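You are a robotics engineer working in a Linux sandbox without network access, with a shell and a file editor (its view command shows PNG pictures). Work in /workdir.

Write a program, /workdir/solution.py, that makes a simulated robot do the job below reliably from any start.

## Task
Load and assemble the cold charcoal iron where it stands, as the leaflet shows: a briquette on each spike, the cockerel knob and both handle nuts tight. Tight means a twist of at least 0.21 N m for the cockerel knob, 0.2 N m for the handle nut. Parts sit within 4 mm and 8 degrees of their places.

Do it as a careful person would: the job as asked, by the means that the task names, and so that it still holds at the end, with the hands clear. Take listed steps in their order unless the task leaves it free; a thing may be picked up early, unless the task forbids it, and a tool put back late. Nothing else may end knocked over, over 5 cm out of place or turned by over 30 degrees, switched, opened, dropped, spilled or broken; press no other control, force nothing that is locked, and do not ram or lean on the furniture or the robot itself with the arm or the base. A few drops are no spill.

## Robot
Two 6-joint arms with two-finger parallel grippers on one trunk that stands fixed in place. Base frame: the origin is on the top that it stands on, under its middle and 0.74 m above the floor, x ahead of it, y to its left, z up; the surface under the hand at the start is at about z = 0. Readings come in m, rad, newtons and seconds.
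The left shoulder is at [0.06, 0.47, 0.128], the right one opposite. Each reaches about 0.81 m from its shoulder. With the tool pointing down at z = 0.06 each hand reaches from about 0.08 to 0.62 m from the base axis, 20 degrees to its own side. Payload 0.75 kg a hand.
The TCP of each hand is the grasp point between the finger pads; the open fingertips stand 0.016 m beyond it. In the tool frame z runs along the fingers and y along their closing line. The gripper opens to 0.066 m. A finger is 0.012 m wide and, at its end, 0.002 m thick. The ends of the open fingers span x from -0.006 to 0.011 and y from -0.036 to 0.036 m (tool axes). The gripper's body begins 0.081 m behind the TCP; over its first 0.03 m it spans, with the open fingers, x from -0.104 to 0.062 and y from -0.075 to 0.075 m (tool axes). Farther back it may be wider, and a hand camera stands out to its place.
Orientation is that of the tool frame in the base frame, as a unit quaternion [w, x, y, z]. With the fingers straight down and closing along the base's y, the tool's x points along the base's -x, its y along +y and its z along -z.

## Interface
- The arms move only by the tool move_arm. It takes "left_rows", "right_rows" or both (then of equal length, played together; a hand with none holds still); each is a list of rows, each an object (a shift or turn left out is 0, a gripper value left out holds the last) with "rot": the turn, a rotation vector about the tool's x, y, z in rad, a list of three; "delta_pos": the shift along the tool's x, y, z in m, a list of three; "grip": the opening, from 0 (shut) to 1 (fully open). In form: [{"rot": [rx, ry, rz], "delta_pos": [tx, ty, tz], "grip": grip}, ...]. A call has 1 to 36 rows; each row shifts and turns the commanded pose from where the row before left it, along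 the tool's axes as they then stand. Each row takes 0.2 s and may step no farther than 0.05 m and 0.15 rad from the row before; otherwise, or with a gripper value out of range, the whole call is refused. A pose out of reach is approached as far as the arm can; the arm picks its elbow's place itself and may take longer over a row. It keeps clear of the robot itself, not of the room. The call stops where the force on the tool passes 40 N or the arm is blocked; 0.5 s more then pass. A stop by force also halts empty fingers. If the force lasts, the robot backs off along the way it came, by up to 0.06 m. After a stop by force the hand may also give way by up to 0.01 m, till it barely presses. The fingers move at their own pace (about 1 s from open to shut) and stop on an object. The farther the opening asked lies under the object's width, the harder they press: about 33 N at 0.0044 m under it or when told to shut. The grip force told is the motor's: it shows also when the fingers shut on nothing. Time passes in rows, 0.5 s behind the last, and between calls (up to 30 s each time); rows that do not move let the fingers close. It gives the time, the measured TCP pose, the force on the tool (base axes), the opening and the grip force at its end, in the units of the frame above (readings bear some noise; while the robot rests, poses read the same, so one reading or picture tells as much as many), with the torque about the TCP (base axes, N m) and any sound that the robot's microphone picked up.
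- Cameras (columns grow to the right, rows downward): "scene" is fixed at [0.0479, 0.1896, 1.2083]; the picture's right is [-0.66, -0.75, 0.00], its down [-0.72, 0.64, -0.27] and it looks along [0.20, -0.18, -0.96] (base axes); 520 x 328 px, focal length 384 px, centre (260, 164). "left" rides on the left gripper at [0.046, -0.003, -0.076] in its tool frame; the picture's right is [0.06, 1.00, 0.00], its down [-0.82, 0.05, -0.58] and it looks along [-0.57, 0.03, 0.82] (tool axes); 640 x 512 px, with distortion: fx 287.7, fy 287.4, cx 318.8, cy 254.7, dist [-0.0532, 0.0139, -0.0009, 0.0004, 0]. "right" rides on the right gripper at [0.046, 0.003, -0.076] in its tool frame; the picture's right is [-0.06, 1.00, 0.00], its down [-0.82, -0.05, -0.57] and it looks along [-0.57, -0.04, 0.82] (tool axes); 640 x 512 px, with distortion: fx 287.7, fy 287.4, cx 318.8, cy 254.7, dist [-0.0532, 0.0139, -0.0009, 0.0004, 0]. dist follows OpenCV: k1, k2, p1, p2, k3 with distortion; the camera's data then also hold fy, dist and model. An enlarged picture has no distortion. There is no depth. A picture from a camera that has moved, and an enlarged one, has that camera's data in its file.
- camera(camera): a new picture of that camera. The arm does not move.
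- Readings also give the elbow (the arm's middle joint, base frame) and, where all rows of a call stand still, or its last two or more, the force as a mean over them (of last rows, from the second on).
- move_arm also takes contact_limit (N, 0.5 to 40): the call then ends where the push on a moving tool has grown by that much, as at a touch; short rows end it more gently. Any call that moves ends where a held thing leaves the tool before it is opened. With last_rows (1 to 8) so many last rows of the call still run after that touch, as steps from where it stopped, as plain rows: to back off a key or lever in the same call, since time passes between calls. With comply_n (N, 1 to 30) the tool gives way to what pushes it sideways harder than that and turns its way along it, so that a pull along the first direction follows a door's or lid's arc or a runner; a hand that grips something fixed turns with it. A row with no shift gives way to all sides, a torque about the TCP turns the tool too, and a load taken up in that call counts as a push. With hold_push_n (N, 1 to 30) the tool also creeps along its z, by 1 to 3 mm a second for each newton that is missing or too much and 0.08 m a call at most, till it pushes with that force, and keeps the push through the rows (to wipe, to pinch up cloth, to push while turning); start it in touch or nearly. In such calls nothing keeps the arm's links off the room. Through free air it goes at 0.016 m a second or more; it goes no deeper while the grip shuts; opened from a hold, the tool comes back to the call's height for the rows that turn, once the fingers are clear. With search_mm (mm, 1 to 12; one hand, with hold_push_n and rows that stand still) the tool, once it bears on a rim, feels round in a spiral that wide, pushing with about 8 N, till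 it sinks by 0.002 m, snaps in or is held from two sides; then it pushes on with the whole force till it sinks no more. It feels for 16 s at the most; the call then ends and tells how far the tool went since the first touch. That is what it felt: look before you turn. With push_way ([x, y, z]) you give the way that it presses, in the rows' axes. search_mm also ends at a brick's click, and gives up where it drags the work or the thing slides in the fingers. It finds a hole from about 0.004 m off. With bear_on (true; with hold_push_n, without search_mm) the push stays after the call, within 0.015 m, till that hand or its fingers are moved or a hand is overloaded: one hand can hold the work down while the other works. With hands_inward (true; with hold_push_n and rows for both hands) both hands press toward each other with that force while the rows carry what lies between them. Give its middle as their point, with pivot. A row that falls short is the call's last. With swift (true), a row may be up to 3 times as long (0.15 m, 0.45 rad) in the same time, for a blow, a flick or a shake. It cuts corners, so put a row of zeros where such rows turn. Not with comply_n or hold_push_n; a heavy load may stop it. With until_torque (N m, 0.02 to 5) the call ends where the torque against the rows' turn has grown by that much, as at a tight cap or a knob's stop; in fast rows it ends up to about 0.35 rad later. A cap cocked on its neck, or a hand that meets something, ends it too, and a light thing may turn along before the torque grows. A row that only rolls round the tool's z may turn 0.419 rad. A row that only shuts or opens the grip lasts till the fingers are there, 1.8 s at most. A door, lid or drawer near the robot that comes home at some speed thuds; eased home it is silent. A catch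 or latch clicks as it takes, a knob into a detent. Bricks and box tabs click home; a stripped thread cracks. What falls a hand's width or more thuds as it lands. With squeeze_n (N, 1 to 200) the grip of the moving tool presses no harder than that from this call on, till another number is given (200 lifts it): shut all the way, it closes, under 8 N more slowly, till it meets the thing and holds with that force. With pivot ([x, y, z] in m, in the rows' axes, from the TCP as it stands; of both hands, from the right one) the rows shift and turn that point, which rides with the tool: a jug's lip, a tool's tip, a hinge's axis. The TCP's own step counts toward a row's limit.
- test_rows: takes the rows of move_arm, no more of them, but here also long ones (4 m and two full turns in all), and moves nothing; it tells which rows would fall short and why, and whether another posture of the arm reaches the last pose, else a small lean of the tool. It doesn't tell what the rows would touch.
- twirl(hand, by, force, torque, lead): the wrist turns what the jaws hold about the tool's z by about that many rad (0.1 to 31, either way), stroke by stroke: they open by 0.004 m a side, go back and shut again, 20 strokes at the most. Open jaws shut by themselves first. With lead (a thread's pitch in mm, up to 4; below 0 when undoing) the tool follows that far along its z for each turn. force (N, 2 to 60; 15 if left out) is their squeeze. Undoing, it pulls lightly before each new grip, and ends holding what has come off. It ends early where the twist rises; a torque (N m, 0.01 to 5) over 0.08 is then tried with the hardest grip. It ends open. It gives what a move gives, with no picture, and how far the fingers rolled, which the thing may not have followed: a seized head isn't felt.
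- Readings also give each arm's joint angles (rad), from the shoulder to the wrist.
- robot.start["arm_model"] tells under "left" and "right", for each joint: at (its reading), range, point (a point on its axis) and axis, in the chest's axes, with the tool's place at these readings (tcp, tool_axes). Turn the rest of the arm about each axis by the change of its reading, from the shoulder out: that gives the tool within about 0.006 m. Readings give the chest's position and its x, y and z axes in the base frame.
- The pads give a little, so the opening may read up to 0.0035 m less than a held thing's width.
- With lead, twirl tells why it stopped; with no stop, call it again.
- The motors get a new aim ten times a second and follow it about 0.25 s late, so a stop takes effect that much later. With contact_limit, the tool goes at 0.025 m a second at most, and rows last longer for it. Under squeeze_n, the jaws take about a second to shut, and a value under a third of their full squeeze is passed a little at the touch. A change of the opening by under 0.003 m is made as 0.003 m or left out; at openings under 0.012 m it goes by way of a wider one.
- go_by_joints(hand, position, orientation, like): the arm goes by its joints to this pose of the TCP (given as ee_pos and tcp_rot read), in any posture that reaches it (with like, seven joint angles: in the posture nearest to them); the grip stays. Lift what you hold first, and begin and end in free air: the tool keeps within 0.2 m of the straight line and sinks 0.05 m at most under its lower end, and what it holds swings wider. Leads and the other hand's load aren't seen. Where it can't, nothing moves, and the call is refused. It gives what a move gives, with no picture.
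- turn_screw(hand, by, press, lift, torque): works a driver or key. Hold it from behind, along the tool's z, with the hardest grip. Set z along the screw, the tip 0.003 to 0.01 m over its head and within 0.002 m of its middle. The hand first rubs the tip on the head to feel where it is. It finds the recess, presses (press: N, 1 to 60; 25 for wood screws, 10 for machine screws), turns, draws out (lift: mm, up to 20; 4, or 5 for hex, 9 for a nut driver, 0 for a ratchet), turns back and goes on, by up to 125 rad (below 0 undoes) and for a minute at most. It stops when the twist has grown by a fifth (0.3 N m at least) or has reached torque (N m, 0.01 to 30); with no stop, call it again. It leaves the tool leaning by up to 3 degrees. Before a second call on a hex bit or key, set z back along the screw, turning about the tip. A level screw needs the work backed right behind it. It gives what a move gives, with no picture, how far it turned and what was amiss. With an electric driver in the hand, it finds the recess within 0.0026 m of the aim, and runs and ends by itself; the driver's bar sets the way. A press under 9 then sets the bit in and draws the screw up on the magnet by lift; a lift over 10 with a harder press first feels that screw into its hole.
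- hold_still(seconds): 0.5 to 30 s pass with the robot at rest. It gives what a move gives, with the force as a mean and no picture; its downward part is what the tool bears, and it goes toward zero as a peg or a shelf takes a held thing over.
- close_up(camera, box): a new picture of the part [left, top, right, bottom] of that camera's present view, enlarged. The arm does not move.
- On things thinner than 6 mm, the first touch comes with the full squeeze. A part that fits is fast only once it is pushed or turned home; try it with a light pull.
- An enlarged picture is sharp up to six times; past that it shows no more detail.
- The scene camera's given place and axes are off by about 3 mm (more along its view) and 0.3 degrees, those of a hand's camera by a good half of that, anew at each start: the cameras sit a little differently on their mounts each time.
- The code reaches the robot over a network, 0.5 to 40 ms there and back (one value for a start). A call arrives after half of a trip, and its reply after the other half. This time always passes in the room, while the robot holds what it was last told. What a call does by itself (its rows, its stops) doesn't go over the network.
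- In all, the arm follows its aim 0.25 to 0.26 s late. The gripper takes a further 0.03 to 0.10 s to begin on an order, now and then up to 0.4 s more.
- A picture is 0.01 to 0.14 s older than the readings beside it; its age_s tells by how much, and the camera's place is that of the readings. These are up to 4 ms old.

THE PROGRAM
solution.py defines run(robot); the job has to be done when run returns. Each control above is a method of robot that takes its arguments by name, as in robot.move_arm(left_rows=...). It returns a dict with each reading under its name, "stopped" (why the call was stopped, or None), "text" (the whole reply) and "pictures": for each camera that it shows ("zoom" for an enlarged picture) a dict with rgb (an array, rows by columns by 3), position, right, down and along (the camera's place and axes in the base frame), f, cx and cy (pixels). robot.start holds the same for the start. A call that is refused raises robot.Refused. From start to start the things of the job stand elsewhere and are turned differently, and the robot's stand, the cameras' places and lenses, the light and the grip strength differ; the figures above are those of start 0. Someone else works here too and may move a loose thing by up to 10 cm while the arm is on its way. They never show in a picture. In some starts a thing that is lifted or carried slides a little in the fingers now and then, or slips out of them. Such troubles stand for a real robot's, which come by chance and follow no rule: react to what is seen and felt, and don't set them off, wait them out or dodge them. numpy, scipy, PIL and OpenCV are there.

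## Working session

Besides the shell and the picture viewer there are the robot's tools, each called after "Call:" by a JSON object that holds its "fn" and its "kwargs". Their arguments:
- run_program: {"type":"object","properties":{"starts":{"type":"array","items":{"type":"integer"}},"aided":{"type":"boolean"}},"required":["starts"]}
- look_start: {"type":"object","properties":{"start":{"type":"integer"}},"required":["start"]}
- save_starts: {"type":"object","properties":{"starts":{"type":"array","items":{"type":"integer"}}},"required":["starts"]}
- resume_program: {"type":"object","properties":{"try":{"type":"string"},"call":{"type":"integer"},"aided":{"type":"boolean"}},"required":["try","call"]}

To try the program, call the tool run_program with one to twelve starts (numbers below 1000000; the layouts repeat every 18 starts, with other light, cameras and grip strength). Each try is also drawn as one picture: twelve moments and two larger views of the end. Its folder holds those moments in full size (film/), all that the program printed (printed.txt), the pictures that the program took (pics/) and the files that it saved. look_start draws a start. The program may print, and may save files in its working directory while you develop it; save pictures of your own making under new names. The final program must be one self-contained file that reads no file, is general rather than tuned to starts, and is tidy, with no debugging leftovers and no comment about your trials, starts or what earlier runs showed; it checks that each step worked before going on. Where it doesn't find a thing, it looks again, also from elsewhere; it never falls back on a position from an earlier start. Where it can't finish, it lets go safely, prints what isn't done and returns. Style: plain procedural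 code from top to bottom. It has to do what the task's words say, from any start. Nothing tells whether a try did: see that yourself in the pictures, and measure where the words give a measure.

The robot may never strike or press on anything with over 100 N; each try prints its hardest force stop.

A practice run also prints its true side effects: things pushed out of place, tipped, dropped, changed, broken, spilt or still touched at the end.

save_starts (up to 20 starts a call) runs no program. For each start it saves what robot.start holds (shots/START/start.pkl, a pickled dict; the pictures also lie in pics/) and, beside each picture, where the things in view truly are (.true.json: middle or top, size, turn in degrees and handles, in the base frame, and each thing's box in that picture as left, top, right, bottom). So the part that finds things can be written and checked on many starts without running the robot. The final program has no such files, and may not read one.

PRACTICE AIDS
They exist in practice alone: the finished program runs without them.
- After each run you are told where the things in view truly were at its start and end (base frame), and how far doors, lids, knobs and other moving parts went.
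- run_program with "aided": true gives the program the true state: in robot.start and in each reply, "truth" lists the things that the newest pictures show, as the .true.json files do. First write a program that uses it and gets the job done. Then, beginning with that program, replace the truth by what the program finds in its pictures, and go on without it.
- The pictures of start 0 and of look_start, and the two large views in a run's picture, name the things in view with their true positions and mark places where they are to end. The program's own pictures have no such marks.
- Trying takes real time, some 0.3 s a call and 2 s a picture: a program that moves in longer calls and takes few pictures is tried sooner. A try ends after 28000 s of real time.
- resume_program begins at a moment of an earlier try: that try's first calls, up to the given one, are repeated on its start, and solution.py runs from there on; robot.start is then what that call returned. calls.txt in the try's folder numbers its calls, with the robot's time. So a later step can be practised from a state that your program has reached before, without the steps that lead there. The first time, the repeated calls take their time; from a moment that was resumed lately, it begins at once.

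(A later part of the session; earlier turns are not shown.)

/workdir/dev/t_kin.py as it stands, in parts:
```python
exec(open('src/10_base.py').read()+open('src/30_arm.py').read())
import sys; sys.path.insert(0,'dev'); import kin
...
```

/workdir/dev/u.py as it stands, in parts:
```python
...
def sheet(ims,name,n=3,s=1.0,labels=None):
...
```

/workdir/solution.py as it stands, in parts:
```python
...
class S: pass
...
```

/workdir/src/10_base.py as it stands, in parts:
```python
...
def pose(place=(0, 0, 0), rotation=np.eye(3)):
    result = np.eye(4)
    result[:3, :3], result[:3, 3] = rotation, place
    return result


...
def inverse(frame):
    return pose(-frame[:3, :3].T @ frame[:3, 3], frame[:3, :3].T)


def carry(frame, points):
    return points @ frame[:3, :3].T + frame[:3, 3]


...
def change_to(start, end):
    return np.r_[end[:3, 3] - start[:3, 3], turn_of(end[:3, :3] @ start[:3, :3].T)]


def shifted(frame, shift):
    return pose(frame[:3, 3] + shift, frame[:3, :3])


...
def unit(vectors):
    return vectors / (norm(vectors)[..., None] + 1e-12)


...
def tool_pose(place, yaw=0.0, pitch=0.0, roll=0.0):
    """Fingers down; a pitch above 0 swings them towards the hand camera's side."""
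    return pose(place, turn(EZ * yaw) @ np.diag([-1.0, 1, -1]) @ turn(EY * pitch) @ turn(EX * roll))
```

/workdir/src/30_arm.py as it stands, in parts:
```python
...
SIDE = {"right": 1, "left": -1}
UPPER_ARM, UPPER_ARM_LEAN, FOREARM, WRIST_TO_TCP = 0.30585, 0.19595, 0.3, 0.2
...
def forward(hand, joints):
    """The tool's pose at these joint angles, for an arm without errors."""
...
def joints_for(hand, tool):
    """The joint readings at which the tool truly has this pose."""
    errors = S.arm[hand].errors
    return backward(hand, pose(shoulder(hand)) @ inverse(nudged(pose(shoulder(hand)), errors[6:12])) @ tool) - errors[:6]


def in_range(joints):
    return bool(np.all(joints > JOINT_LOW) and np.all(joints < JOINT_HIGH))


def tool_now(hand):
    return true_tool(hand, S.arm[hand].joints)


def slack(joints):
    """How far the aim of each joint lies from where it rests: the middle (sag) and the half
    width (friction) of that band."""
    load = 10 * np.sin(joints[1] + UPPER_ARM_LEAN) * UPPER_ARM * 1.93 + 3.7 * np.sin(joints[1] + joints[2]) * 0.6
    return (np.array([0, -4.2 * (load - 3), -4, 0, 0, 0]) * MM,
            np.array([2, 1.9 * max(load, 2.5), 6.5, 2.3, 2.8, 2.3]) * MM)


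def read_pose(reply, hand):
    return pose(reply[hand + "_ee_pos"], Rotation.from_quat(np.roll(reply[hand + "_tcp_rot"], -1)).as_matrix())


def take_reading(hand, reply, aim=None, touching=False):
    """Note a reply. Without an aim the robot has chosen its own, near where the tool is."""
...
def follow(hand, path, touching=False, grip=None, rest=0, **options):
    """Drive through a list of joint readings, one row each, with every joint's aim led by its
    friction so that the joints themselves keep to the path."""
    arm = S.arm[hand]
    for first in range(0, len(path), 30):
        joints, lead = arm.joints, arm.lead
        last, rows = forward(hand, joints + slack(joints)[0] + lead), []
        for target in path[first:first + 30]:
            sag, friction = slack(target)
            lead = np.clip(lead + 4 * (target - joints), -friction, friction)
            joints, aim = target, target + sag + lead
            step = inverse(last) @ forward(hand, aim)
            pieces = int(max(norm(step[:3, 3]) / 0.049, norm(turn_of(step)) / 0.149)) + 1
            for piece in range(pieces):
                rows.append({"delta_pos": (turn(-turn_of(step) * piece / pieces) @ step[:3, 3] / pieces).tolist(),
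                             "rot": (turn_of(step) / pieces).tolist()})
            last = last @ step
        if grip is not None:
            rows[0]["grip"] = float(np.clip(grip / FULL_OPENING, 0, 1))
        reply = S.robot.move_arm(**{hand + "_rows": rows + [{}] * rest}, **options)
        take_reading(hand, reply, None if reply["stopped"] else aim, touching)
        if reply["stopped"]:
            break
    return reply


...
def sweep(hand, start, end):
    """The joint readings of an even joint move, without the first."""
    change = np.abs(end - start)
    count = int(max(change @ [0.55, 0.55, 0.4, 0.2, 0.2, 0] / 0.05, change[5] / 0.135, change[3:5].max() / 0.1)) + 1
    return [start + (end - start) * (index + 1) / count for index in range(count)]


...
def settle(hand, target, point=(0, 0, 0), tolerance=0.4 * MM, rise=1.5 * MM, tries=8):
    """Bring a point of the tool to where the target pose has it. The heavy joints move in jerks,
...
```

```bash
cd /workdir; python - <<'E'
import re
s=open('src/30_arm.py').read()
a=s.index('    load = 10 * np.sin'); b=s.index('def read_pose')
s=s[:a]+'''    elbow_load = 3.67 * np.sin(joints[1] + joints[2]) + 0.7 * np.sin(joints[1] + joints[2] + joints[4])
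    load = 5.8 * np.sin(joints[1] + UPPER_ARM_LEAN) + elbow_load
    return (np.array([0, -4.8 * (load - 3.1), -2.5 * elbow_load, 0, 0, 0]) * MM,
            np.array([2.1, 3.5 + 1.5 * abs(load), 6.3, 2.3, 2.8, 2.3]) * MM)


'''+s[b:]
s=s.replace('range(0, len(path), 30)','range(0, len(path), 16)').replace('path[first:first + 30]','path[first:first + 16]')
open('src/30_arm.py','w').write(s)
E
cat > build.sh <<'E'
#!/bin/bash
# build.sh [experiment]: concatenates the sources (and an experiment that overrides run) into solution.py
cd /workdir
cat src/*.py > dev/sol.py
if [ -n "$1" ]; then cat dev/sol.py dev/xlib.py "$@" > solution.py; else cp dev/sol.py solution.py; fi
python -c "import ast;ast.parse(open('/workdir/solution.py').read())" && wc -l solution.py
E
chmod +x build.sh
cat > dev/xlib.py <<'E'


import pickle, time
np.set_printoptions(precision=3, suppress=True, linewidth=200)
LOG=[]
def dump(): pickle.dump(LOG,open('log.pkl','wb'))
E
cat > dev/x1.py <<'E'
def init(robot):
    S.robot=robot
    S.arm={h:Record(errors=np.zeros(18)) for h in HANDS}
    for h in HANDS: take_reading(h,robot.start)
def goto(h,T):
    q=joints_for(h,T)
    if not in_range(q): print('out of range',q); return False
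    r=follow(h,sweep(h,S.arm[h].joints,q))
    if r['stopped'] or 'short' in r['text']: print(r['text'])
    c=change_to(tool_now(h),T); print(h,'open loop',c[:3]*1000,c[3:]/DEG,end=' ')
    return True
def zoom(h,X,rad,tag):
    T=tool_now(h); s=SIDE[h]
    al=unit(np.array([-0.57,-0.035*s,0.82])); ri=unit(np.array([-0.06*s,1,0])); dn=np.cross(al,ri)
    d=carry(inverse(T),np.array(X))-[0.0465,0.003*s,-0.0765]
    u,v=319+287*(d@ri)/(d@al),255+287*(d@dn)/(d@al); r=np.clip(287*rad/(d@al),43,255)
    u=np.clip(u,r*1.25,639-r*1.25); v=np.clip(v,r,511-r)
    box=[int(u-r*1.25),int(v-r),int(u+r*1.25),int(v+r)] if rad<1 else [0,0,640,512]
    p=S.robot.close_up(camera=h,box=box)['pictures']['zoom']
    LOG.append(dict(tag=tag,hand=h,pic=p,joints=S.arm[h].joints.copy(),width=S.arm[h].width))
def view(h,X,yaw,pitch,dist):
    T=tool_pose([0,0,0],yaw*DEG,pitch*DEG)
    return shifted(T,np.array(X)-carry(T,np.array([0.046,0,-0.076])+dist*np.array([-0.62,0,0.785])))
def run(robot):
    init(robot)
    tr=robot.start['truth']; tr=tr['things'] if isinstance(tr,dict) else tr
    try:
        goto('left',tool_pose([0.3,0.35,0.27]))
        seen=set()
        for th in tr:
            n=th['name']
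            if n not in ('cockerel knob','handle post','handle nut','wooden handle','charcoal briquette'): continue
            key=(n,th['tilt']>45)
            if key in seen: continue
            seen.add(key); X=th['centre']; h='right'
            head=np.arctan2(X[1]+0.47,X[0]-0.06)/DEG
            for yaw,pitch,dist in ((0,0,0.22),(-70,0,0.22),(70,0,0.22),(0,-30,0.27),(0,25,0.25)):
                T=view(h,X,head+yaw,pitch,dist)
                if T[2,3]<0.125: T=view(h,X,head+yaw,pitch,dist+0.06)
                if T[0,3]>0.5 and T[1,3]>-0.3: continue
                if goto(h,T):
                    t0=robot.hold_still(seconds=0.5)['t'] if False else 0
                    m=settle(h,T); print('settled',m*1000)
                    zoom(h,X,0.06 if 'wooden' in n else 0.036,n)
            zoom(h,X,9,'wide')
    finally: dump()
E
./build.sh dev/x1.py
```

```text
289 solution.py
```

Call:
{"fn": "run_program", "kwargs": {"starts": [0], "aided": true}}

```text
start 0: the program ran to its end; ended at 213 s after 202 calls; force stops 0; side effects: none; picture: runs/010_start0/film.png
truly, at the start (base frame, m): fire grate middle [0.255, 0.219, 0.033], turned 61.0 degrees; charcoal briquette middle [0.25, -0.225, 0.029], turned -90.0 degrees; charcoal briquette middle [0.211, -0.377, 0.029], turned -133.0 degrees; charcoal briquette middle [0.128, -0.284, 0.021], turned -117.0 degrees; charcoal briquette middle [0.31, -0.225, 0.029], turned -90.0 degrees; charcoal briquette middle [0.298, -0.336, 0.029], turned -107.0 degrees; charcoal briquette middle [0.182, -0.267, 0.012], turned 52.0 degrees; iron lid middle [0.422, 0.177, 0.056], turned -90.0 degrees; handle post middle [0.5, -0.042, 0.036], turned -136.0 degrees; handle post middle [0.409,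 -0.045, 0.036], turned -70.0 degrees; wooden handle middle [0.515, -0.385, 0.017], turned -25.0 degrees; cockerel knob middle [0.447, -0.095, 0.018], turned 104.0 degrees; handle nut middle [0.435, -0.202, 0.016], turned -15.0 degrees; handle nut middle [0.382, -0.303, 0.016], turned -136.0 degrees; teal t-shirt middle [0.389, 0.459, 0.036], its own corners (two of the hem, then the upper outer ends) [[0.385, 0.538, 0.005], [0.393, 0.466, 0.005], [0.291, 0.41, 0.005], [0.466, 0.514, 0.005]], the middle of its top edge [0.366, 0.375, 0.009], 21% lying open; washing tray middle [0.38, 0.462, 0.03], turned -90.0 degrees
truly, at the end (base frame, m): fire grate middle [0.255, 0.219, 0.033], turned 61.0 degrees; charcoal briquette middle [0.25, -0.225, 0.029], turned -90.0 degrees; charcoal briquette middle [0.211, -0.377, 0.029], turned -133.0 degrees; charcoal briquette middle [0.128, -0.284, 0.021], turned -117.0 degrees; charcoal briquette middle [0.31, -0.225, 0.029], turned -90.0 degrees; charcoal briquette middle [0.298, -0.336, 0.029], turned -107.0 degrees; charcoal briquette middle [0.182, -0.267, 0.012], turned 52.0 degrees; iron lid middle [0.422, 0.177, 0.056], turned -90.0 degrees; handle post middle [0.5, -0.042, 0.036], turned -136.0 degrees; handle post middle [0.409, -0.045, 0.036], turned -70.0 degrees; wooden handle middle [0.515, -0.385, 0.017], turned -25.0 degrees; cockerel knob middle [0.447, -0.095, 0.018], turned 104.0 degrees; handle nut middle [0.435, -0.202, 0.016], turned -15.0 degrees; handle nut middle [0.382, -0.303, 0.016], turned -136.0 degrees; charcoal iron body middle [0.325, -0.058, 0.049], turned -90.0 degrees; beige work board middle [0.36, -0.05, 0.011], turned -90.0 degrees
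-0.115 -0.458  0.   ] right open loop [0.601 0.264 0.1  ] [ 0.204 -0.155  0.152] settled [-0.199 -0.036  0.6  ]
right open loop [0.525 1.526 2.   ] [ 0.244  0.078 -0.188] settled [0.125 0.126 0.7  ]
right open loop [-0.02   0.309  0.   ] [-0.266 -0.246  0.36 ] settled [-0.02   0.309  0.   ]
out of range [-2.23  -1.35   2.822  0.     2.193 -3.142]
right open loop [-0.796 -0.105  1.049] [ 0.046  0.076 -0.052] settled [-0.296  0.195 -0.051]
right open loop [ 0.371 -0.969  0.2  ] [-0.     0.    -0.083] settled [-0.229 -0.169  1.3  ]
right open loop [-0.253  1.559  2.2  ] [ 0.125  0.103 -0.45 ] settled [ 0.147 -0.041 -0.7  ]
right open loop [-1.108 -0.571  0.3  ] [-0.409 -0.059 -0.182] settled [ 0.092 -0.571  0.   ]
out of range [-2.112 -0.864  2.788 -0.     1.742  3.142]
right open loop [ 1.591 -0.714  0.549] [-0.032  0.267 -0.324] settled [-0.109  0.186  0.549]
right open loop [-2.    -0.233 -5.9  ] [-0.471  0.551  0.052] settled [ 0.7    0.567 -1.1  ]
out of range [0.916 1.04  0.196 0.    1.905 1.366]
right open loop [-1.262  0.212  2.726] [ 0.405 -0.172 -0.12 ] settled [ 0.038 -0.388 -0.074]
out of range [ 0.772  1.016  0.196 -0.     2.366 -0.   ]
right open loop [ 0.47  -0.632  1.4  ] [-0.695  0.051  0.027] settled [-0.43  -0.632  0.7  ]
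right open loop [ 0.582 -2.049 -2.3  ] [ 0.014  0.256 -0.441] settled [-0.218  0.051  1.7  ]
right open loop [-1.381  0.52  -2.1  ] [ 0.04   0.484 -0.174] settled [-0.281  0.22   0.2  ]
right open loop [0.516 0.57  0.226] [ 0.181 -0.291 -0.193] settled [-1.284  0.97  -0.274]
right open loop [-0.052  0.791 -1.951] [-0.144  0.403  0.027] settled [ 0.148 -0.009 -0.151]
right open loop [-0.936 -0.695 -0.3  ] [-0.106 -0.043  0.154] settled [0.064 0.205 0.3  ]
right open loop [2.919 1.94  0.5  ] [ 0.507 -0.352 -0.609] settled [1.119 0.24  0.   ]
right open loop [1.598 0.82  0.8  ] [ 0.13  -0.221 -0.143] settled [-0.402 -0.08  -0.4  ]
right open loop [-0.369 -0.272  3.326] [ 0.419 -0.23   0.291] settled [-0.369 -0.872 -1.574]
out of range [ 0.77   1.     0.196 -0.     2.382 -0.   ]
right open loop [-0.214  1.108 -1.5  ] [-0.424  0.947  0.168] settled [-0.514 -0.892 -1.3  ]
right open loop [-0.324  0.078 -4.   ] [-0.193  0.539 -0.512] settled [0.176 0.078 0.4  ]
right open loop [-2.489  0.172  0.4  ] [0.047 0.252 0.186] settled [-0.089 -0.328  0.4  ]
right open loop [0.589 0.021 0.226] [ 0.195 -0.23   0.002] settled [ 0.089 -0.379 -0.174]
right open loop [-1.026 -1.391 -3.451] [-0.336  0.291  0.077] settled [-0.326  1.209 -0.551]
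```

```bash
cd /workdir; python - <<'E'
import sys; sys.path.insert(0,'dev')
from u import *
L=load('010_start0')
for i,e in enumerate(L): print(i,e['tag'],round(e['pic']['f']),e['pic']['rgb'].shape,end=' | ')
k=[i for i,e in enumerate(L) if e['tag']=='cockerel knob']+[i for i,e in enumerate(L) if e['tag']=='handle post']
sheet([L[i]['pic']['rgb'] for i in k],'tmp/a.png',3,0.8,k)
k=[i for i,e in enumerate(L) if e['tag'] in('wooden handle','handle nut')]
sheet([L[i]['pic']['rgb'] for i in k],'tmp/b.png',3,0.7,k)
E
```

```text
0 charcoal briquette 1552 (512, 640, 3) | 1 charcoal briquette 1552 (512, 640, 3) | 2 charcoal briquette 1557 (512, 640, 3) | 3 charcoal briquette 1696 (512, 640, 3) | 4 wide 273 (512, 640, 3) | 5 charcoal briquette 1697 (512, 640, 3) | 6 charcoal briquette 1697 (512, 640, 3) | 7 charcoal briquette 1703 (512, 640, 3) | 8 charcoal briquette 1704 (512, 640, 3) | 9 wide 273 (512, 640, 3) | 10 handle post 1574 (512, 640, 3) | 11 handle post 1704 (512, 640, 3) | 12 wide 273 (512, 640, 3) | 13 wooden handle 1185 (512, 640, 3) | 14 wooden handle 1177 (512, 640, 3) | 15 wooden handle 1187 (512, 640, 3) | 16 wooden handle 1393 (512, 640, 3) | 17 wooden handle 1057 (512, 640, 3) | 18 wide 273 (512, 640, 3) | 19 cockerel knob 1704 (512, 640, 3) | 20 cockerel knob 1697 (512, 640, 3) | 21 cockerel knob 1698 (512, 640, 3) | 22 cockerel knob 1704 (512, 640, 3) | 23 wide 273 (512, 640, 3) | 24 handle nut 1697 (512, 640, 3) | 25 handle nut 1697 (512, 640, 3) | 26 handle nut 1697 (512, 640, 3) | 27 handle nut 1704 (512, 640, 3) | 28 handle nut 1704 (512, 640, 3) | 29 wide 273 (512, 640, 3) | 
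```

View /workdir/tmp/a.png

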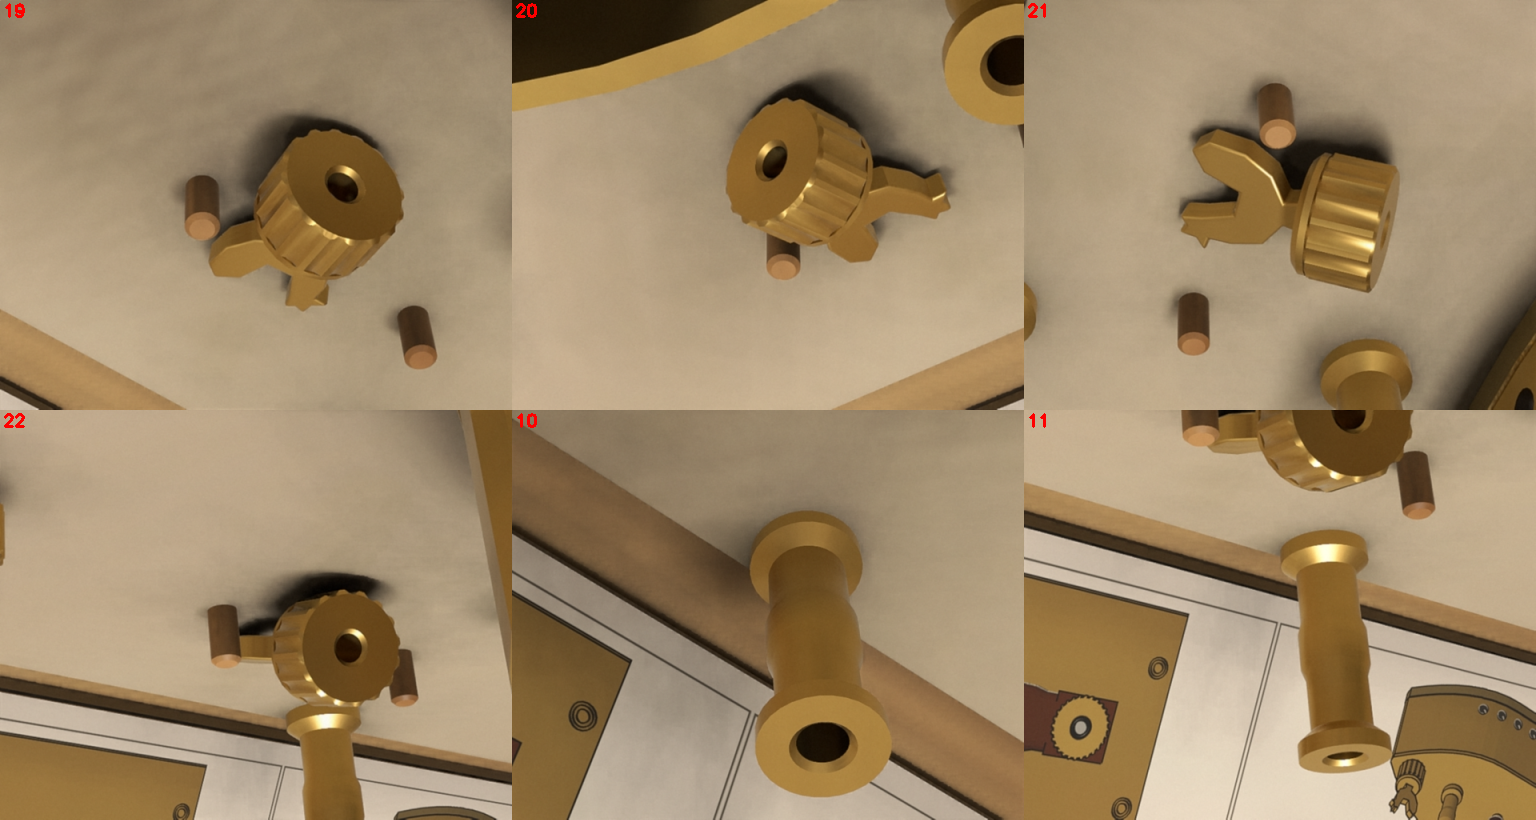

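View /workdir/tmp/b.png

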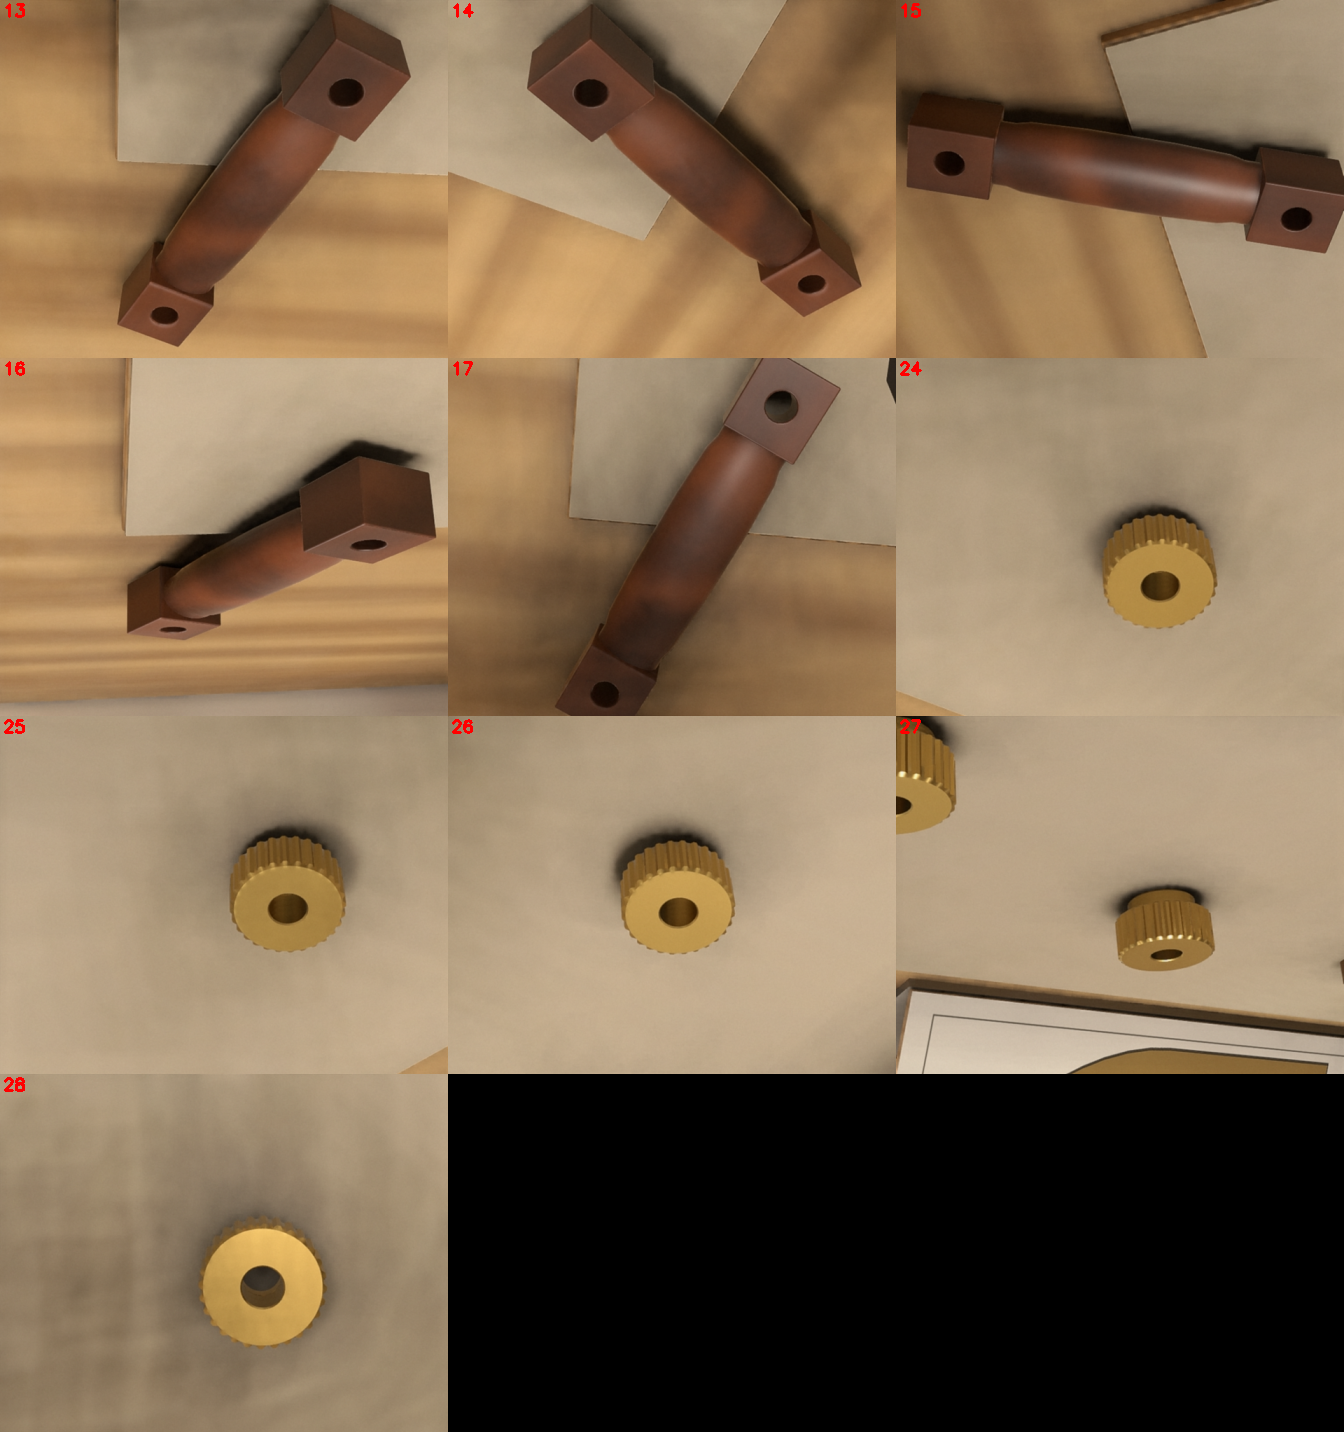

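```bash
cd /workdir; python - <<'E'
import sys; sys.path.insert(0,'dev')
from u import *
import json,glob
L=load('010_start0')
k=[0,3,5,6,7,8]
sheet([L[i]['pic']['rgb'] for i in k],'tmp/a.png',3,0.6,k)
for s in range(18):
    th={}
    for f in glob.glob(f'shots/{s}/pics/*.true.json'):
        for t in json.load(open(f))['things']:
            if 'tilt' in t: th[(t['name'],tuple(t['centre']))]=t
    print(s,' '.join('%s(%.0f,%.0f,%.0f;y%d t%d)'%(t['name'].split()[-1],*(np.array(t['centre'])*1000),t['yaw'],t['tilt']) for t in th.values() if t['name'] in('cockerel knob','handle nut','handle post','wooden handle') or (t['tilt']>3 and 'briq' in t['name'])))
E
```

```text
0 briquette(182,-267,12;y52 t90) post(500,-42,36;y-136 t0) post(409,-45,36;y-70 t0) handle(515,-385,17;y-25 t6) knob(447,-95,18;y104 t110) nut(435,-202,16;y-15 t0) nut(382,-303,16;y-136 t0)
1 post(495,-110,36;y-65 t0) post(449,-247,36;y-105 t0) handle(372,-341,18;y92 t0) knob(488,-8,18;y-114 t110) nut(467,-159,16;y-93 t0) nut(475,-389,16;y77 t0)
2 briquette(165,-240,12;y70 t90) post(407,-28,36;y-32 t0) post(496,-171,36;y29 t0) handle(385,-285,18;y-90 t0) knob(495,-4,18;y-90 t110) nut(429,-157,16;y-53 t0) nut(439,-383,16;y-60 t0)
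3 post(367,-76,36;y155 t0) post(395,7,36;y-25 t0) handle(412,-350,18;y-18 t0) knob(452,-48,18;y170 t108) nut(454,-146,16;y-132 t0) nut(454,-281,16;y105 t0)
4 briquette(184,-381,12;y88 t90) post(504,-50,36;y-42 t0) post(458,-240,36;y13 t0) handle(421,-382,18;y38 t0) knob(514,80,15;y98 t125) nut(440,-171,16;y-102 t0) nut(318,-427,16;y109 t0)
5 post(413,-127,36;y57 t0) post(407,-62,36;y-37 t0) handle(385,-285,18;y-90 t0) knob(463,-157,18;y-88 t110) nut(488,-104,16;y-122 t0)
6 post(408,-157,36;y-171 t0) post(495,-185,36;y2 t0) handle(402,-320,18;y-96 t0) knob(484,-142,18;y-46 t110) nut(450,13,16;y-20 t0) nut(532,-324,13;y90 t90)
7 post(407,-6,36;y90 t0) post(470,-140,36;y-163 t0) handle(433,-278,18;y179 t0) knob(484,-8,18;y-10 t110) nut(478,-220,16;y-73 t0) nut(433,-347,16;y79 t0)
8 briquette(171,-338,12;y59 t90) post(452,-18,36;y-27 t0) post(393,-206,36;y173 t0) handle(435,-416,18;y-81 t4) knob(508,-31,13;y-75 t90) nut(437,-167,16;y-162 t0) nut(527,-310,13;y-83 t90)
9 briquette(182,-274,12;y60 t90) post(380,-230,36;y80 t0) post(436,-234,36;y81 t0) handle(427,-399,18;y136 t0) knob(487,-15,18;y-39 t110) nut(485,-255,16;y-157 t0) nut(375,-286,16;y159 t0)
10 briquette(127,-152,12;y93 t90) briquette(496,-286,12;y-118 t90) post(430,-173,36;y66 t0) post(388,-106,36;y-45 t0) handle(436,-248,18;y1 t4) knob(428,31,18;y77 t110) nut(437,-128,16;y-84 t0) nut(387,-327,16;y-142 t0)
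11 post(492,-65,36;y-38 t0) post(411,-178,36;y-168 t0) handle(385,-285,18;y-90 t0) knob(418,-107,18;y-69 t110) nut(503,-121,16;y87 t0) nut(494,-350,16;y133 t0)
12 briquette(133,-208,12;y86 t90) post(455,201,36;y154 t0) post(441,-138,36;y119 t0) handle(399,-221,18;y-25 t0) knob(423,85,18;y91 t110) nut(431,-81,16;y-59 t0) nut(442,-312,16;y43 t0)
13 post(485,-214,36;y-51 t0) post(411,-153,36;y123 t0) handle(385,-285,18;y-90 t0) knob(472,30,18;y148 t110) nut(475,-146,16;y-102 t0) nut(433,-360,16;y79 t0)
14 post(531,87,27;y125 t45) post(435,-94,36;y-56 t0) handle(430,-281,18;y-1 t0) knob(438,-170,18;y73 t110) nut(506,-208,16;y-22 t0) nut(354,-410,16;y152 t0)
15 briquette(178,-398,12;y52 t90) post(481,-181,36;y-64 t0) post(436,-206,36;y-104 t0) handle(385,-285,18;y-90 t0) knob(512,-45,15;y86 t125) nut(439,-250,16;y52 t0) nut(475,-403,16;y-141 t0)
16 briquette(165,-293,12;y89 t90) post(412,-198,36;y-74 t0) post(500,-178,36;y85 t0) handle(399,-377,18;y87 t0) knob(507,-129,18;y176 t108) nut(474,-264,16;y-71 t0) nut(477,-327,16;y158 t0)
17 post(436,-147,36;y-137 t0) post(441,-198,36;y-59 t0) handle(385,-285,18;y-90 t0) knob(493,-128,18;y-7 t110) nut(433,-266,16;y118 t0) nut(489,-392,16;y80 t0)
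```

View /workdir/tmp/a.png

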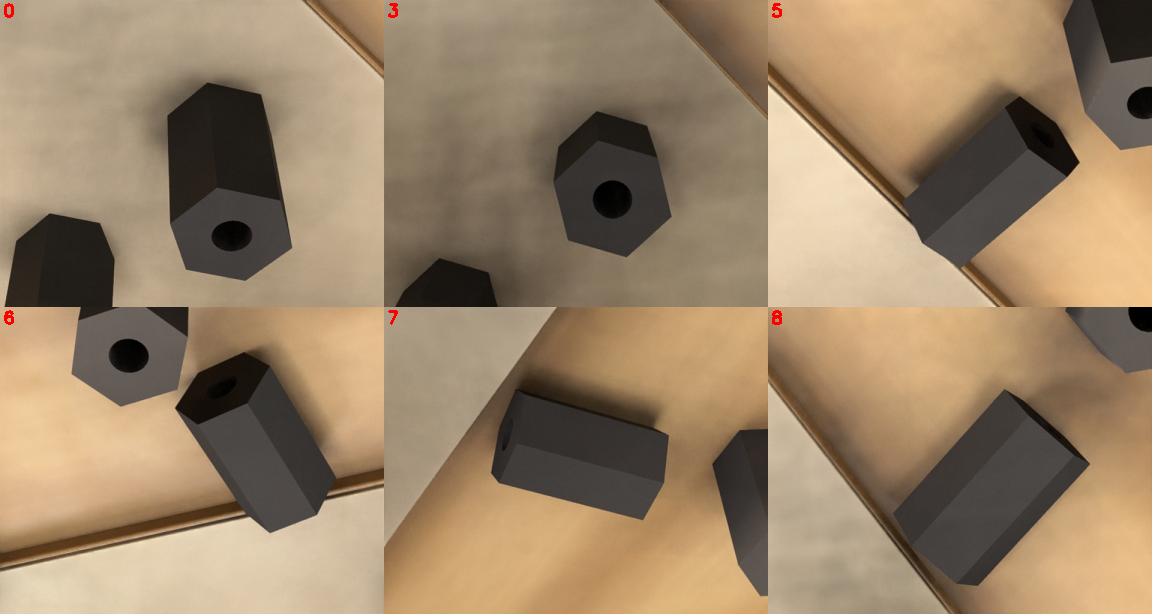

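```bash
cd /workdir; python - <<'E'
import sys; sys.path.insert(0,'dev')
from u import *
from sol import *
np.set_printoptions(precision=5,suppress=True,linewidth=200)
L=load('010_start0')
print({k:v for k,v in L[0]['pic'].items() if k!='rgb'})
print({k:v for k,v in L[4]['pic'].items() if k!='rgb'})
for e in L[:30:3]:
    p=e['pic']; C=pose(p['position'],np.array([p['right'],p['down'],p['along']]).T)
    M=inverse(forward('right',e['joints']))@C
    print(M[:3,3]*1000,M[:3,2],M[:3,0],p['cx'],p['cy'])
K=load('009_start4')
print({k:v for k,v in K[-1]['r'].items() if k not in('text',)})
sheet([e['pic']['rgb'] for e in K[-5::2]]+[e['pic']['rgb'] for e in K[0:6:2]],'tmp/a.png',3,0.8)
S1=pickle.load(open('shots/1/start.pkl','rb'))
for h in HANDS:
    p=S1['pictures'][h]; print({k:v for k,v in p.items() if k!='rgb'})
E
```

```text
{'position': array([ 0.1633, -0.3315,  0.2012]), 'right': array([-0.7506,  0.6607, -0.0002]), 'down': array([0.5386, 0.6119, 0.5792]), 'along': array([ 0.3828,  0.4347, -0.8151]), 'f': 1551.9, 'cx': 280.7, 'cy': 167.2, 'age_s': 0.054}
{'position': array([ 0.2122, -0.2685,  0.2731]), 'right': array([-0.7562,  0.6535, -0.0316]), 'down': array([0.6404, 0.7491, 0.1697]), 'along': array([ 0.1345,  0.1081, -0.985 ]), 'f': 273.0, 'cx': 319.3, 'cy': 253.6, 'age_s': 0.033}
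[ 46.51025   3.24655 -76.43119] [-0.57241 -0.03432  0.81918] [-0.05767  0.9983   0.00158] 280.7 167.2
[ 46.68079   3.02849 -76.40407] [-0.57228 -0.03422  0.81933] [-0.05977  0.99823 -0.00005] 271.3 147.0
[ 46.80852   2.91456 -76.20084] [-0.57495 -0.03622  0.81747] [-0.05928  0.99816  0.00254] 277.1 158.9
[ 46.74319   3.06616 -76.53929] [-0.5728  -0.0338   0.81902] [-0.05789  0.99831  0.00064] 319.3 253.6
[ 46.46029   2.92777 -76.66785] [-0.57305 -0.03298  0.81891] [-0.0583   0.99829 -0.0006 ] 319.3 253.6
[ 46.23548   3.18219 -76.57078] [-0.57267 -0.03386  0.8191 ] [-0.05937  0.99824 -0.00031] 283.6 181.3
[ 47.04163   3.33505 -76.13759] [-0.5739  -0.03607  0.81819] [-0.06011  0.99818  0.00185] 319.3 253.6
[ 45.98203   2.85583 -76.25501] [-0.57173 -0.03363  0.81978] [-0.05889  0.99827 -0.00011] 271.2 158.8
[ 46.58766   2.55798 -76.29591] [-0.57303 -0.03414  0.81884] [-0.05776  0.99835  0.00105] 277.1 170.8
[ 46.45621   2.6699  -76.65137] [-0.57278 -0.03263  0.81905] [-0.0582   0.99833 -0.00102] 273.8 164.3
{'stopped': None, 't': 28.0, 'left_ee_pos': [0.3951, 0.47, 0.203], 'left_tcp_rot': [-0.007, 0.001, 1.0, 0.003], 'left_wrist_force': [0.5, 0.2, 0.1], 'left_mean force': [0.94, 0.25, -0.04], 'left_wrist_torque': [-0.01, -0.02, 0.0], 'left_width': 0.066, 'left_grip_force': 0.2, 'left_joint angles': [0.003, -0.068, 0.0, 1.733, -0.005, 1.491, 0.002], 'left_elbow': [0.099, 0.4701, 0.431], 'right_ee_pos': [0.3432, -0.2623, 0.2479], 'right_tcp_rot': [-0.066, 0.013, 0.988, -0.14], 'right_wrist_force': [-1.1, -1.0, 0.6], 'right_mean force': [-0.68, -0.49, 0.07], 'right_wrist_torque': [-0.14, 0.18, -0.04], 'right_width': 0.0, 'right_grip_force': 25.7, 'right_joint angles': [0.702, 0.161, 0.0, 1.332, -0.131, 1.932, 0.7], 'right_elbow': [0.1419, -0.4009, 0.415], "right joints allow a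 turn about the tool's z of": [2.269, -3.665], 'chest position': [-0.0, 0.0001, 0.1279], 'chest axes': [[1.0, 0.0, 0.0], [0.0, 1.0, 0.0], [0.0, 0.0, 1.0]]}
{'position': array([ 0.2138, -0.3623,  0.4213]), 'right': array([ 0.0608,  0.9982, -0.0055]), 'down': array([ 0.8212, -0.0469,  0.5686]), 'along': array([ 0.5673, -0.0391, -0.8226]), 'f': 287.7, 'cx': 318.8, 'cy': 254.7, 'fy': 287.4, 'dist': array([-0.0532,  0.0139, -0.0009,  0.0004,  0.    ]), 'model': 'radial', 'age_s': 0.035}
{'position': array([ 0.242 , -0.0016,  0.309 ]), 'right': array([-0.0544,  0.9983,  0.0173]), 'down': array([0.8221, 0.0349, 0.5682]), 'along': array([ 0.5666,  0.0453, -0.8227]), 'f': 287.7, 'cx': 318.8, 'cy': 254.7, 'fy': 287.4, 'dist': array([-0.0532,  0.0139, -0.0009,  0.0004,  0.    ]), 'model': 'radial', 'age_s': 0.046}
```

View /workdir/tmp/a.png

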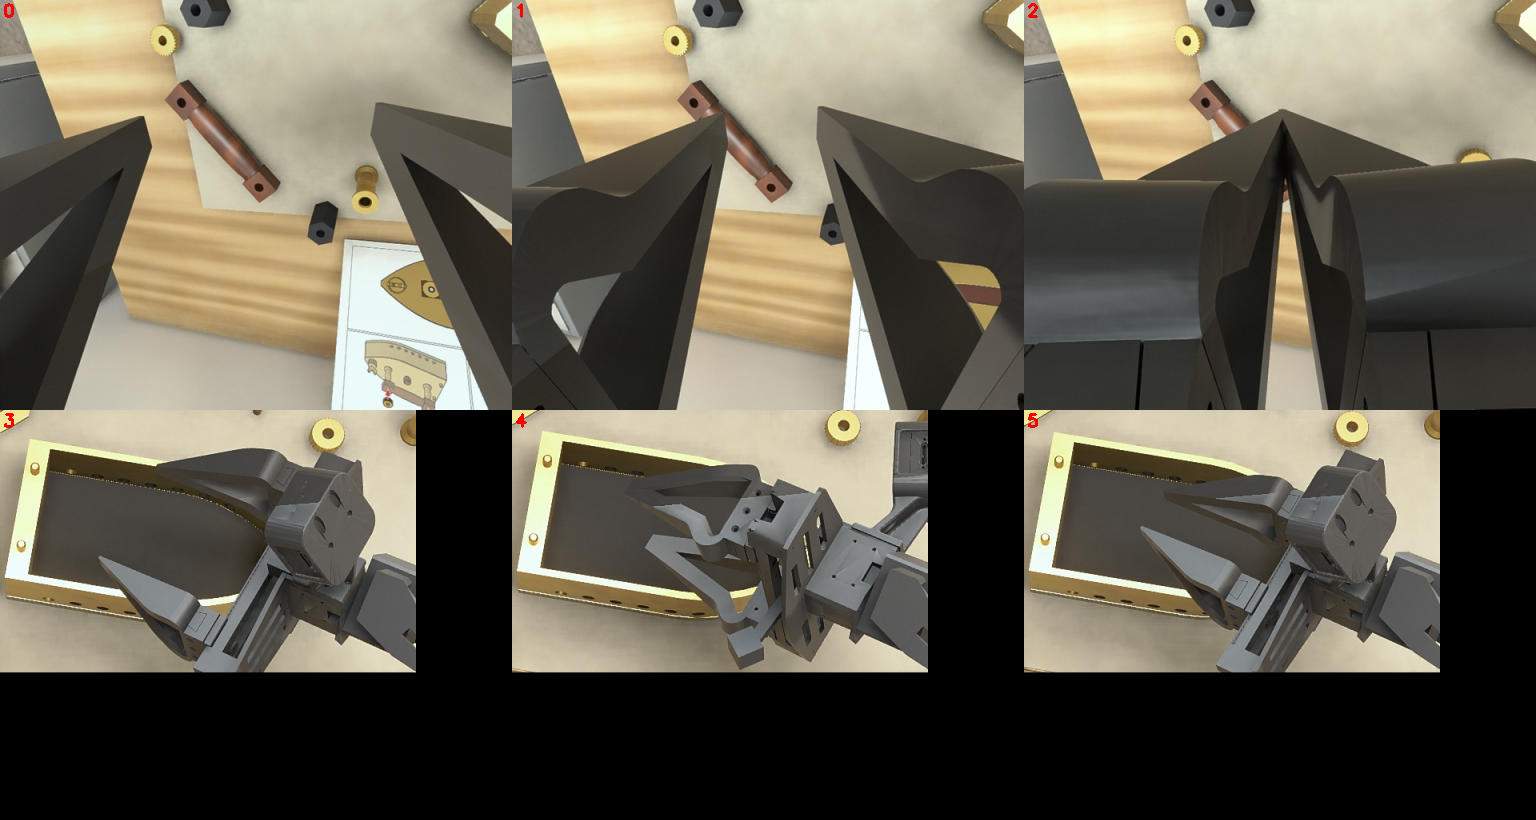

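```bash
cd /workdir; cat dev/outl.py; cat dev/ba2.py | head -50; cat dev/e1.py; python - <<'E'
import json,glob
for s in (0,3,5):
    th={}
    for f in glob.glob(f'shots/{s}/pics/*.true.json'):
        for t in json.load(open(f))['things']: th[t['name']]=t
    print(s,[(n,t.get('centre'),t.get('size'),t.get('yaw')) for n,t in th.items() if not any(k in n for k in('briq','handle','knob','shirt'))])
E
```

```text
import sys; sys.path.insert(0,'dev')
from u import *
np.set_printoptions(precision=2,suppress=True,linewidth=200)
from scipy import ndimage as ni
res=0.0001
def widths(mask,xs,name,L):
    lab,n=ni.label(mask); k=lab[mask.shape[0]//2+300,mask.shape[1]//2-400]; m=ni.binary_fill_holes(lab==k)
    cols=np.where(m.sum(0)>30)[0]; 
    big=np.where(m.sum(0)>0.6*m.sum(0).max())[0]
    x0=big[0]; length=(cols[-1]-x0+1)*0.1
    print(name,'len %.1f'%length, np.array([m[:,min(x0+int(x*10),m.shape[1]-1)].sum()*0.05 for x in xs]))
xs=[5,50,80,100,110,120,130,140,150,160,170,180,190,200,210,220,225]
print(xs)
for s in (0,6,15,16,17):
    L=load(f'006_start{s}')
    im=ortho(L[0]['pic'],(0.325,-0.0585),-90,0.073,0.13,0.075,res,False).astype(float)
    g=cv2.GaussianBlur(im[...,0],(0,0),4)
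    widths(g<140,[5,50,80,95,100,105,110,115,120,125,130,135,140,145,150,160,170,173],'inner',174)
for s in (0,6,15,16,17):
    L=load(f'006_start{s}')
    im=ortho(L[4]['pic'],(0.422,0.177),-90,0.010,0.13,0.075,res,False).astype(float)
    g=cv2.GaussianBlur((im[...,0]-im[...,2])/(im[...,0]+10),(0,0),4)
    t=(g[1050,900]+g[20,1800])/2
    widths(g>t,xs,'lid',227)
for s in (0,6,15,16,17):
    L=load(f'006_start{s}'); t=L[0]['truth'][0]
    im=ortho(L[3]['pic'],t['centre'],t['yaw'],0.010,0.13,0.075,res,False).astype(float)
    g=cv2.GaussianBlur(im[...,0],(0,0),4)
    widths((g<125)&(g>10),[5,50,80,95,100,105,110,115,120,125,130,135,140,145,150,155,158],'grate',159)
import sys; sys.path.insert(0,'dev')
from ba import *
import scipy.sparse as sp
from scipy.sparse.linalg import spsolve
L=load('005_start0')[:35]; TR=pickle.load(open('tmp/tr_005_start0.pkl','rb'))
B=T_(rv([0,0,-np.pi/2]),[0.325,-0.0585,0])
C0=[camT(e['pic']) for e in L]
C=[c.copy() for c in C0]
def edges(p,T):
    g=cv2.GaussianBlur(p['rgb'].astype(np.float32)[...,:2].mean(2),(0,0),0.6)
    X=tf(T,P3); uv=pj(p,X); t=pj(p,tf(T,P3+T3*1e-3))-uv; t/=np.linalg.norm(t,axis=1)[:,None]; n=np.c_[t[:,1],-t[:,0]]
    n*=np.sign(((pj(p,tf(T,P3+N3*1e-3))-uv)*n).sum(1))[:,None]
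    ok=(uv[:,0]>5)&(uv[:,0]<634)&(uv[:,1]>5)&(uv[:,1]<506)&~fmask(uv)
    s=np.arange(-4,4.1,0.5); pts=uv[:,None]+n[:,None]*s[None,:,None]
    v=ni.map_coordinates(g,[pts[...,1]-0.5,pts[...,0]-0.5],order=3,mode='nearest'); v/=v.mean(1,keepdims=True)
    d=v[:,2:]-v[:,:-2]; ss=s[1:-1]
    k=np.clip(d.argmax(1),1,len(ss)-2); i=np.arange(len(k)); a,b,c=d[i,k-1],d[i,k],d[i,k+1]
    off=ss[k]+0.5*np.clip(0.5*(a-c)/(a-2*b+c-1e-9),-1,1); ok&=(b>0.2)&(abs(off)<2)
    x=undist(p,uv+n*off[:,None])
    return np.where(ok)[0],x[ok]
E=[]
for i,e in enumerate(L):
    if i<23 or 27<=i<32:
        T,*_=fit(e['pic'],np.linalg.inv(C0[i])@B); k,x=edges(e['pic'],T); E+=[(i,a,b) for a,b in zip(k,x)]
ei=np.array([e[0] for e in E]); ek=np.array([e[1] for e in E]); ex=np.array([e[2] for e in E])
for i in range(23): 
    Tt=pose(L[i]['r'],'right'); D=T_(rv(np.radians([0,2,-3])),[0,0,0]); D[:3,3]=Tt[:3,3]-D[:3,:3]@Tt[:3,3]+[0.001,-0.007,0.002]; C[i]=D@C0[i]
X=[];oi=[];ok_=[];ox=[]
for t in TR:
    x,ev=tri(t,C)
    if ev<0.002 or not -0.1<x[2]<0.4 or not all((x-C[i][:3,3])@C[i][:3,2]>0.05 for i,_ in t): continue
    for i,u in t: oi.append(i); ok_.append(len(X)); ox.append(u)
    X.append(x)
X=np.array(X);oi=np.array(oi);ok_=np.array(ok_);ox=np.array(ox); nC=len(C); C=np.array(C); C0=np.array(C0)
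grp=np.where(abs(Ti[:,0])<1e-6,np.where(Pi[:,0]<20,0,1),2+np.clip((Pi[:,0]-95)//20,0,4).astype(int))
ng=7
def res(C,X,g):
    d=np.einsum('nji,nj->ni',C[oi,:3,:3],X[ok_]-C[oi,:3,3]); r1=(d[:,:2]/d[:,2:]-ox)*288
    P=tf(B,P3+N3*g[grp][:,None])[ek]; Tw=(T3@B[:3,:3].T)[ek]
    a=np.einsum('nji,nj->ni',C[ei,:3,:3],P-C[ei,:3,3]); b=np.einsum('nji,nj->ni',C[ei,:3,:3],Tw); l=np.cross(a,b); l/=np.linalg.norm(l[:,:2],axis=1)[:,None]
    r2=((l[:,:2]*ex).sum(1)+l[:,2])*288
    r3=np.c_[(C[:,:3,3]-C0[:,:3,3])/0.02,Rot.from_matrix(C[:,:3,:3]@C0[:,:3,:3].transpose(0,2,1)).as_rotvec()/0.2]
    return np.r_[r1.ravel(),r2,r3.ravel(),g[0]*1e5,g[1]*1e5]
def upd(C,X,g,x):
    c=x[:6*nC].reshape(-1,6); C=C.copy(); C[:,:3,3]+=c[:,:3]; C[:,:3,:3]=Rot.from_rotvec(c[:,3:]).as_matrix()@C[:,:3,:3]
    return C,X+x[6*nC:-ng].reshape(-1,3),g+x[-ng:]
g=np.zeros(ng); N=6*nC+X.size+ng
rc=np.r_[np.repeat(oi,2),ei,np.repeat(np.arange(nC),6)]; rp=np.repeat(ok_,2)
for it,sc in enumerate([10,10,5,5,3,2,1,1,.5,.5,.5,.4,.4,.4,.4,.4]):
    r=res(C,X,g); I=[];Jx=[];V=[]
def run(robot):
    init(robot)
    h='right'
    P=[([0.35,-0.2,0.27],0,0,0),([0.36,-0.06,0.25],0,0,0),([0.36,-0.06,0.16],0,0,0),([0.33,-0.04,0.125],0,0,0),
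       ([0.33,-0.04,0.16],45,0,0),([0.33,-0.02,0.16],90,0,0),([0.33,-0.02,0.25],90,0,0),([0.33,-0.04,0.16],135,0,0),([0.30,-0.04,0.18],180,0,0),
       ([0.33,-0.04,0.18],60,0,0),([0.33,-0.08,0.16],-45,0,0),([0.33,-0.1,0.16],-90,0,0),([0.33,-0.06,0.16],0,0,0),
       ([0.33,-0.06,0.2],0,-30,0),([0.33,-0.06,0.2],0,25,0),([0.33,-0.06,0.2],0,0,25),([0.33,-0.06,0.2],0,0,-25),([0.33,-0.06,0.2],0,0,0),
       ([0.25,-0.06,0.2],0,0,0),([0.2,-0.15,0.25],0,0,0),([0.3,-0.25,0.2],60,0,0),([0.42,-0.15,0.2],60,0,0),([0.3,-0.3,0.27],0,0,0)]
    for i,(p,y,pi,ro) in enumerate(P):
        r=go(h,tool(p,y,pi,ro))
        T=pose(r,h)
        print(i,r['t'],T[:3,3]-p,np.degrees(lg(T[:3,:3]@G.cmd[h][:3,:3].T)),r[h+'_joint angles'],r[h+'_wrist_force'],r[h+'_wrist_torque'])
        snap(h,i)
    h='left'
    P=[([0.36,0.25,0.27],0,0,0),([0.44,0.18,0.2],0,0,0),([0.42,0.13,0.18],-90,0,0),([0.42,0.2,0.18],60,0,0),([0.36,0.0,0.25],0,0,0),([0.36,-0.04,0.16],0,0,0),([0.33,-0.04,0.16],-45,0,0),([0.33,-0.06,0.16],-90,0,0),([0.33,-0.04,0.16],45,0,0),
       ([0.27,0.22,0.2],0,0,0),([0.27,0.22,0.12],0,0,0),([0.255,0.2,0.12],-90,0,0)]
    for i,(p,y,pi,ro) in enumerate(P):
        r=go(h,tool(p,y,pi,ro))
        T=pose(r,h)
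        print(i,r['t'],T[:3,3]-p,np.degrees(lg(T[:3,:3]@G.cmd[h][:3,:3].T)),r[h+'_joint angles'],r[h+'_wrist_force'],r[h+'_wrist_torque'])
        snap(h,i)
    for g in (0.5,0.2,0):
        r=grip(h,g); print(r['t'],r[h+'_width'])
        snap(h,'g%s'%g)
    dump()
0 [('fire grate', [0.255, 0.219, 0.033], [0.159, 0.094, 0.05], 61.0), ('iron lid', [0.422, 0.177, 0.056], [0.227, 0.108, 0.095], -90.0), ('washing tray', [0.38, 0.462, 0.03], [0.218, 0.29, 0.06], -90.0)]
3 [('fire grate', [0.206, 0.246, 0.033], [0.159, 0.094, 0.05], -121.0), ('iron lid', [0.372, 0.227, 0.056], [0.227, 0.108, 0.095], -90.0), ('charcoal iron body', [0.275, -0.009, 0.049], [0.227, 0.11, 0.081], -90.0), ('beige work board', [0.31, 0.0, 0.011], [0.76, 0.3, 0.022], -90.0)]
5 [('fire grate', [0.249, 0.206, 0.033], [0.159, 0.094, 0.05], -36.0), ('iron lid', [0.422, 0.177, 0.056], [0.227, 0.108, 0.095], -90.0), ('charcoal iron body', [0.325, -0.058, 0.049], [0.227, 0.11, 0.081], -90.0), ('beige work board', [0.36, -0.05, 0.011], [0.76, 0.3, 0.022], -90.0), ('leaflet', [0.626, -0.014, 0.133], [0.42, 0.193, 0.265], -91.0)]
```

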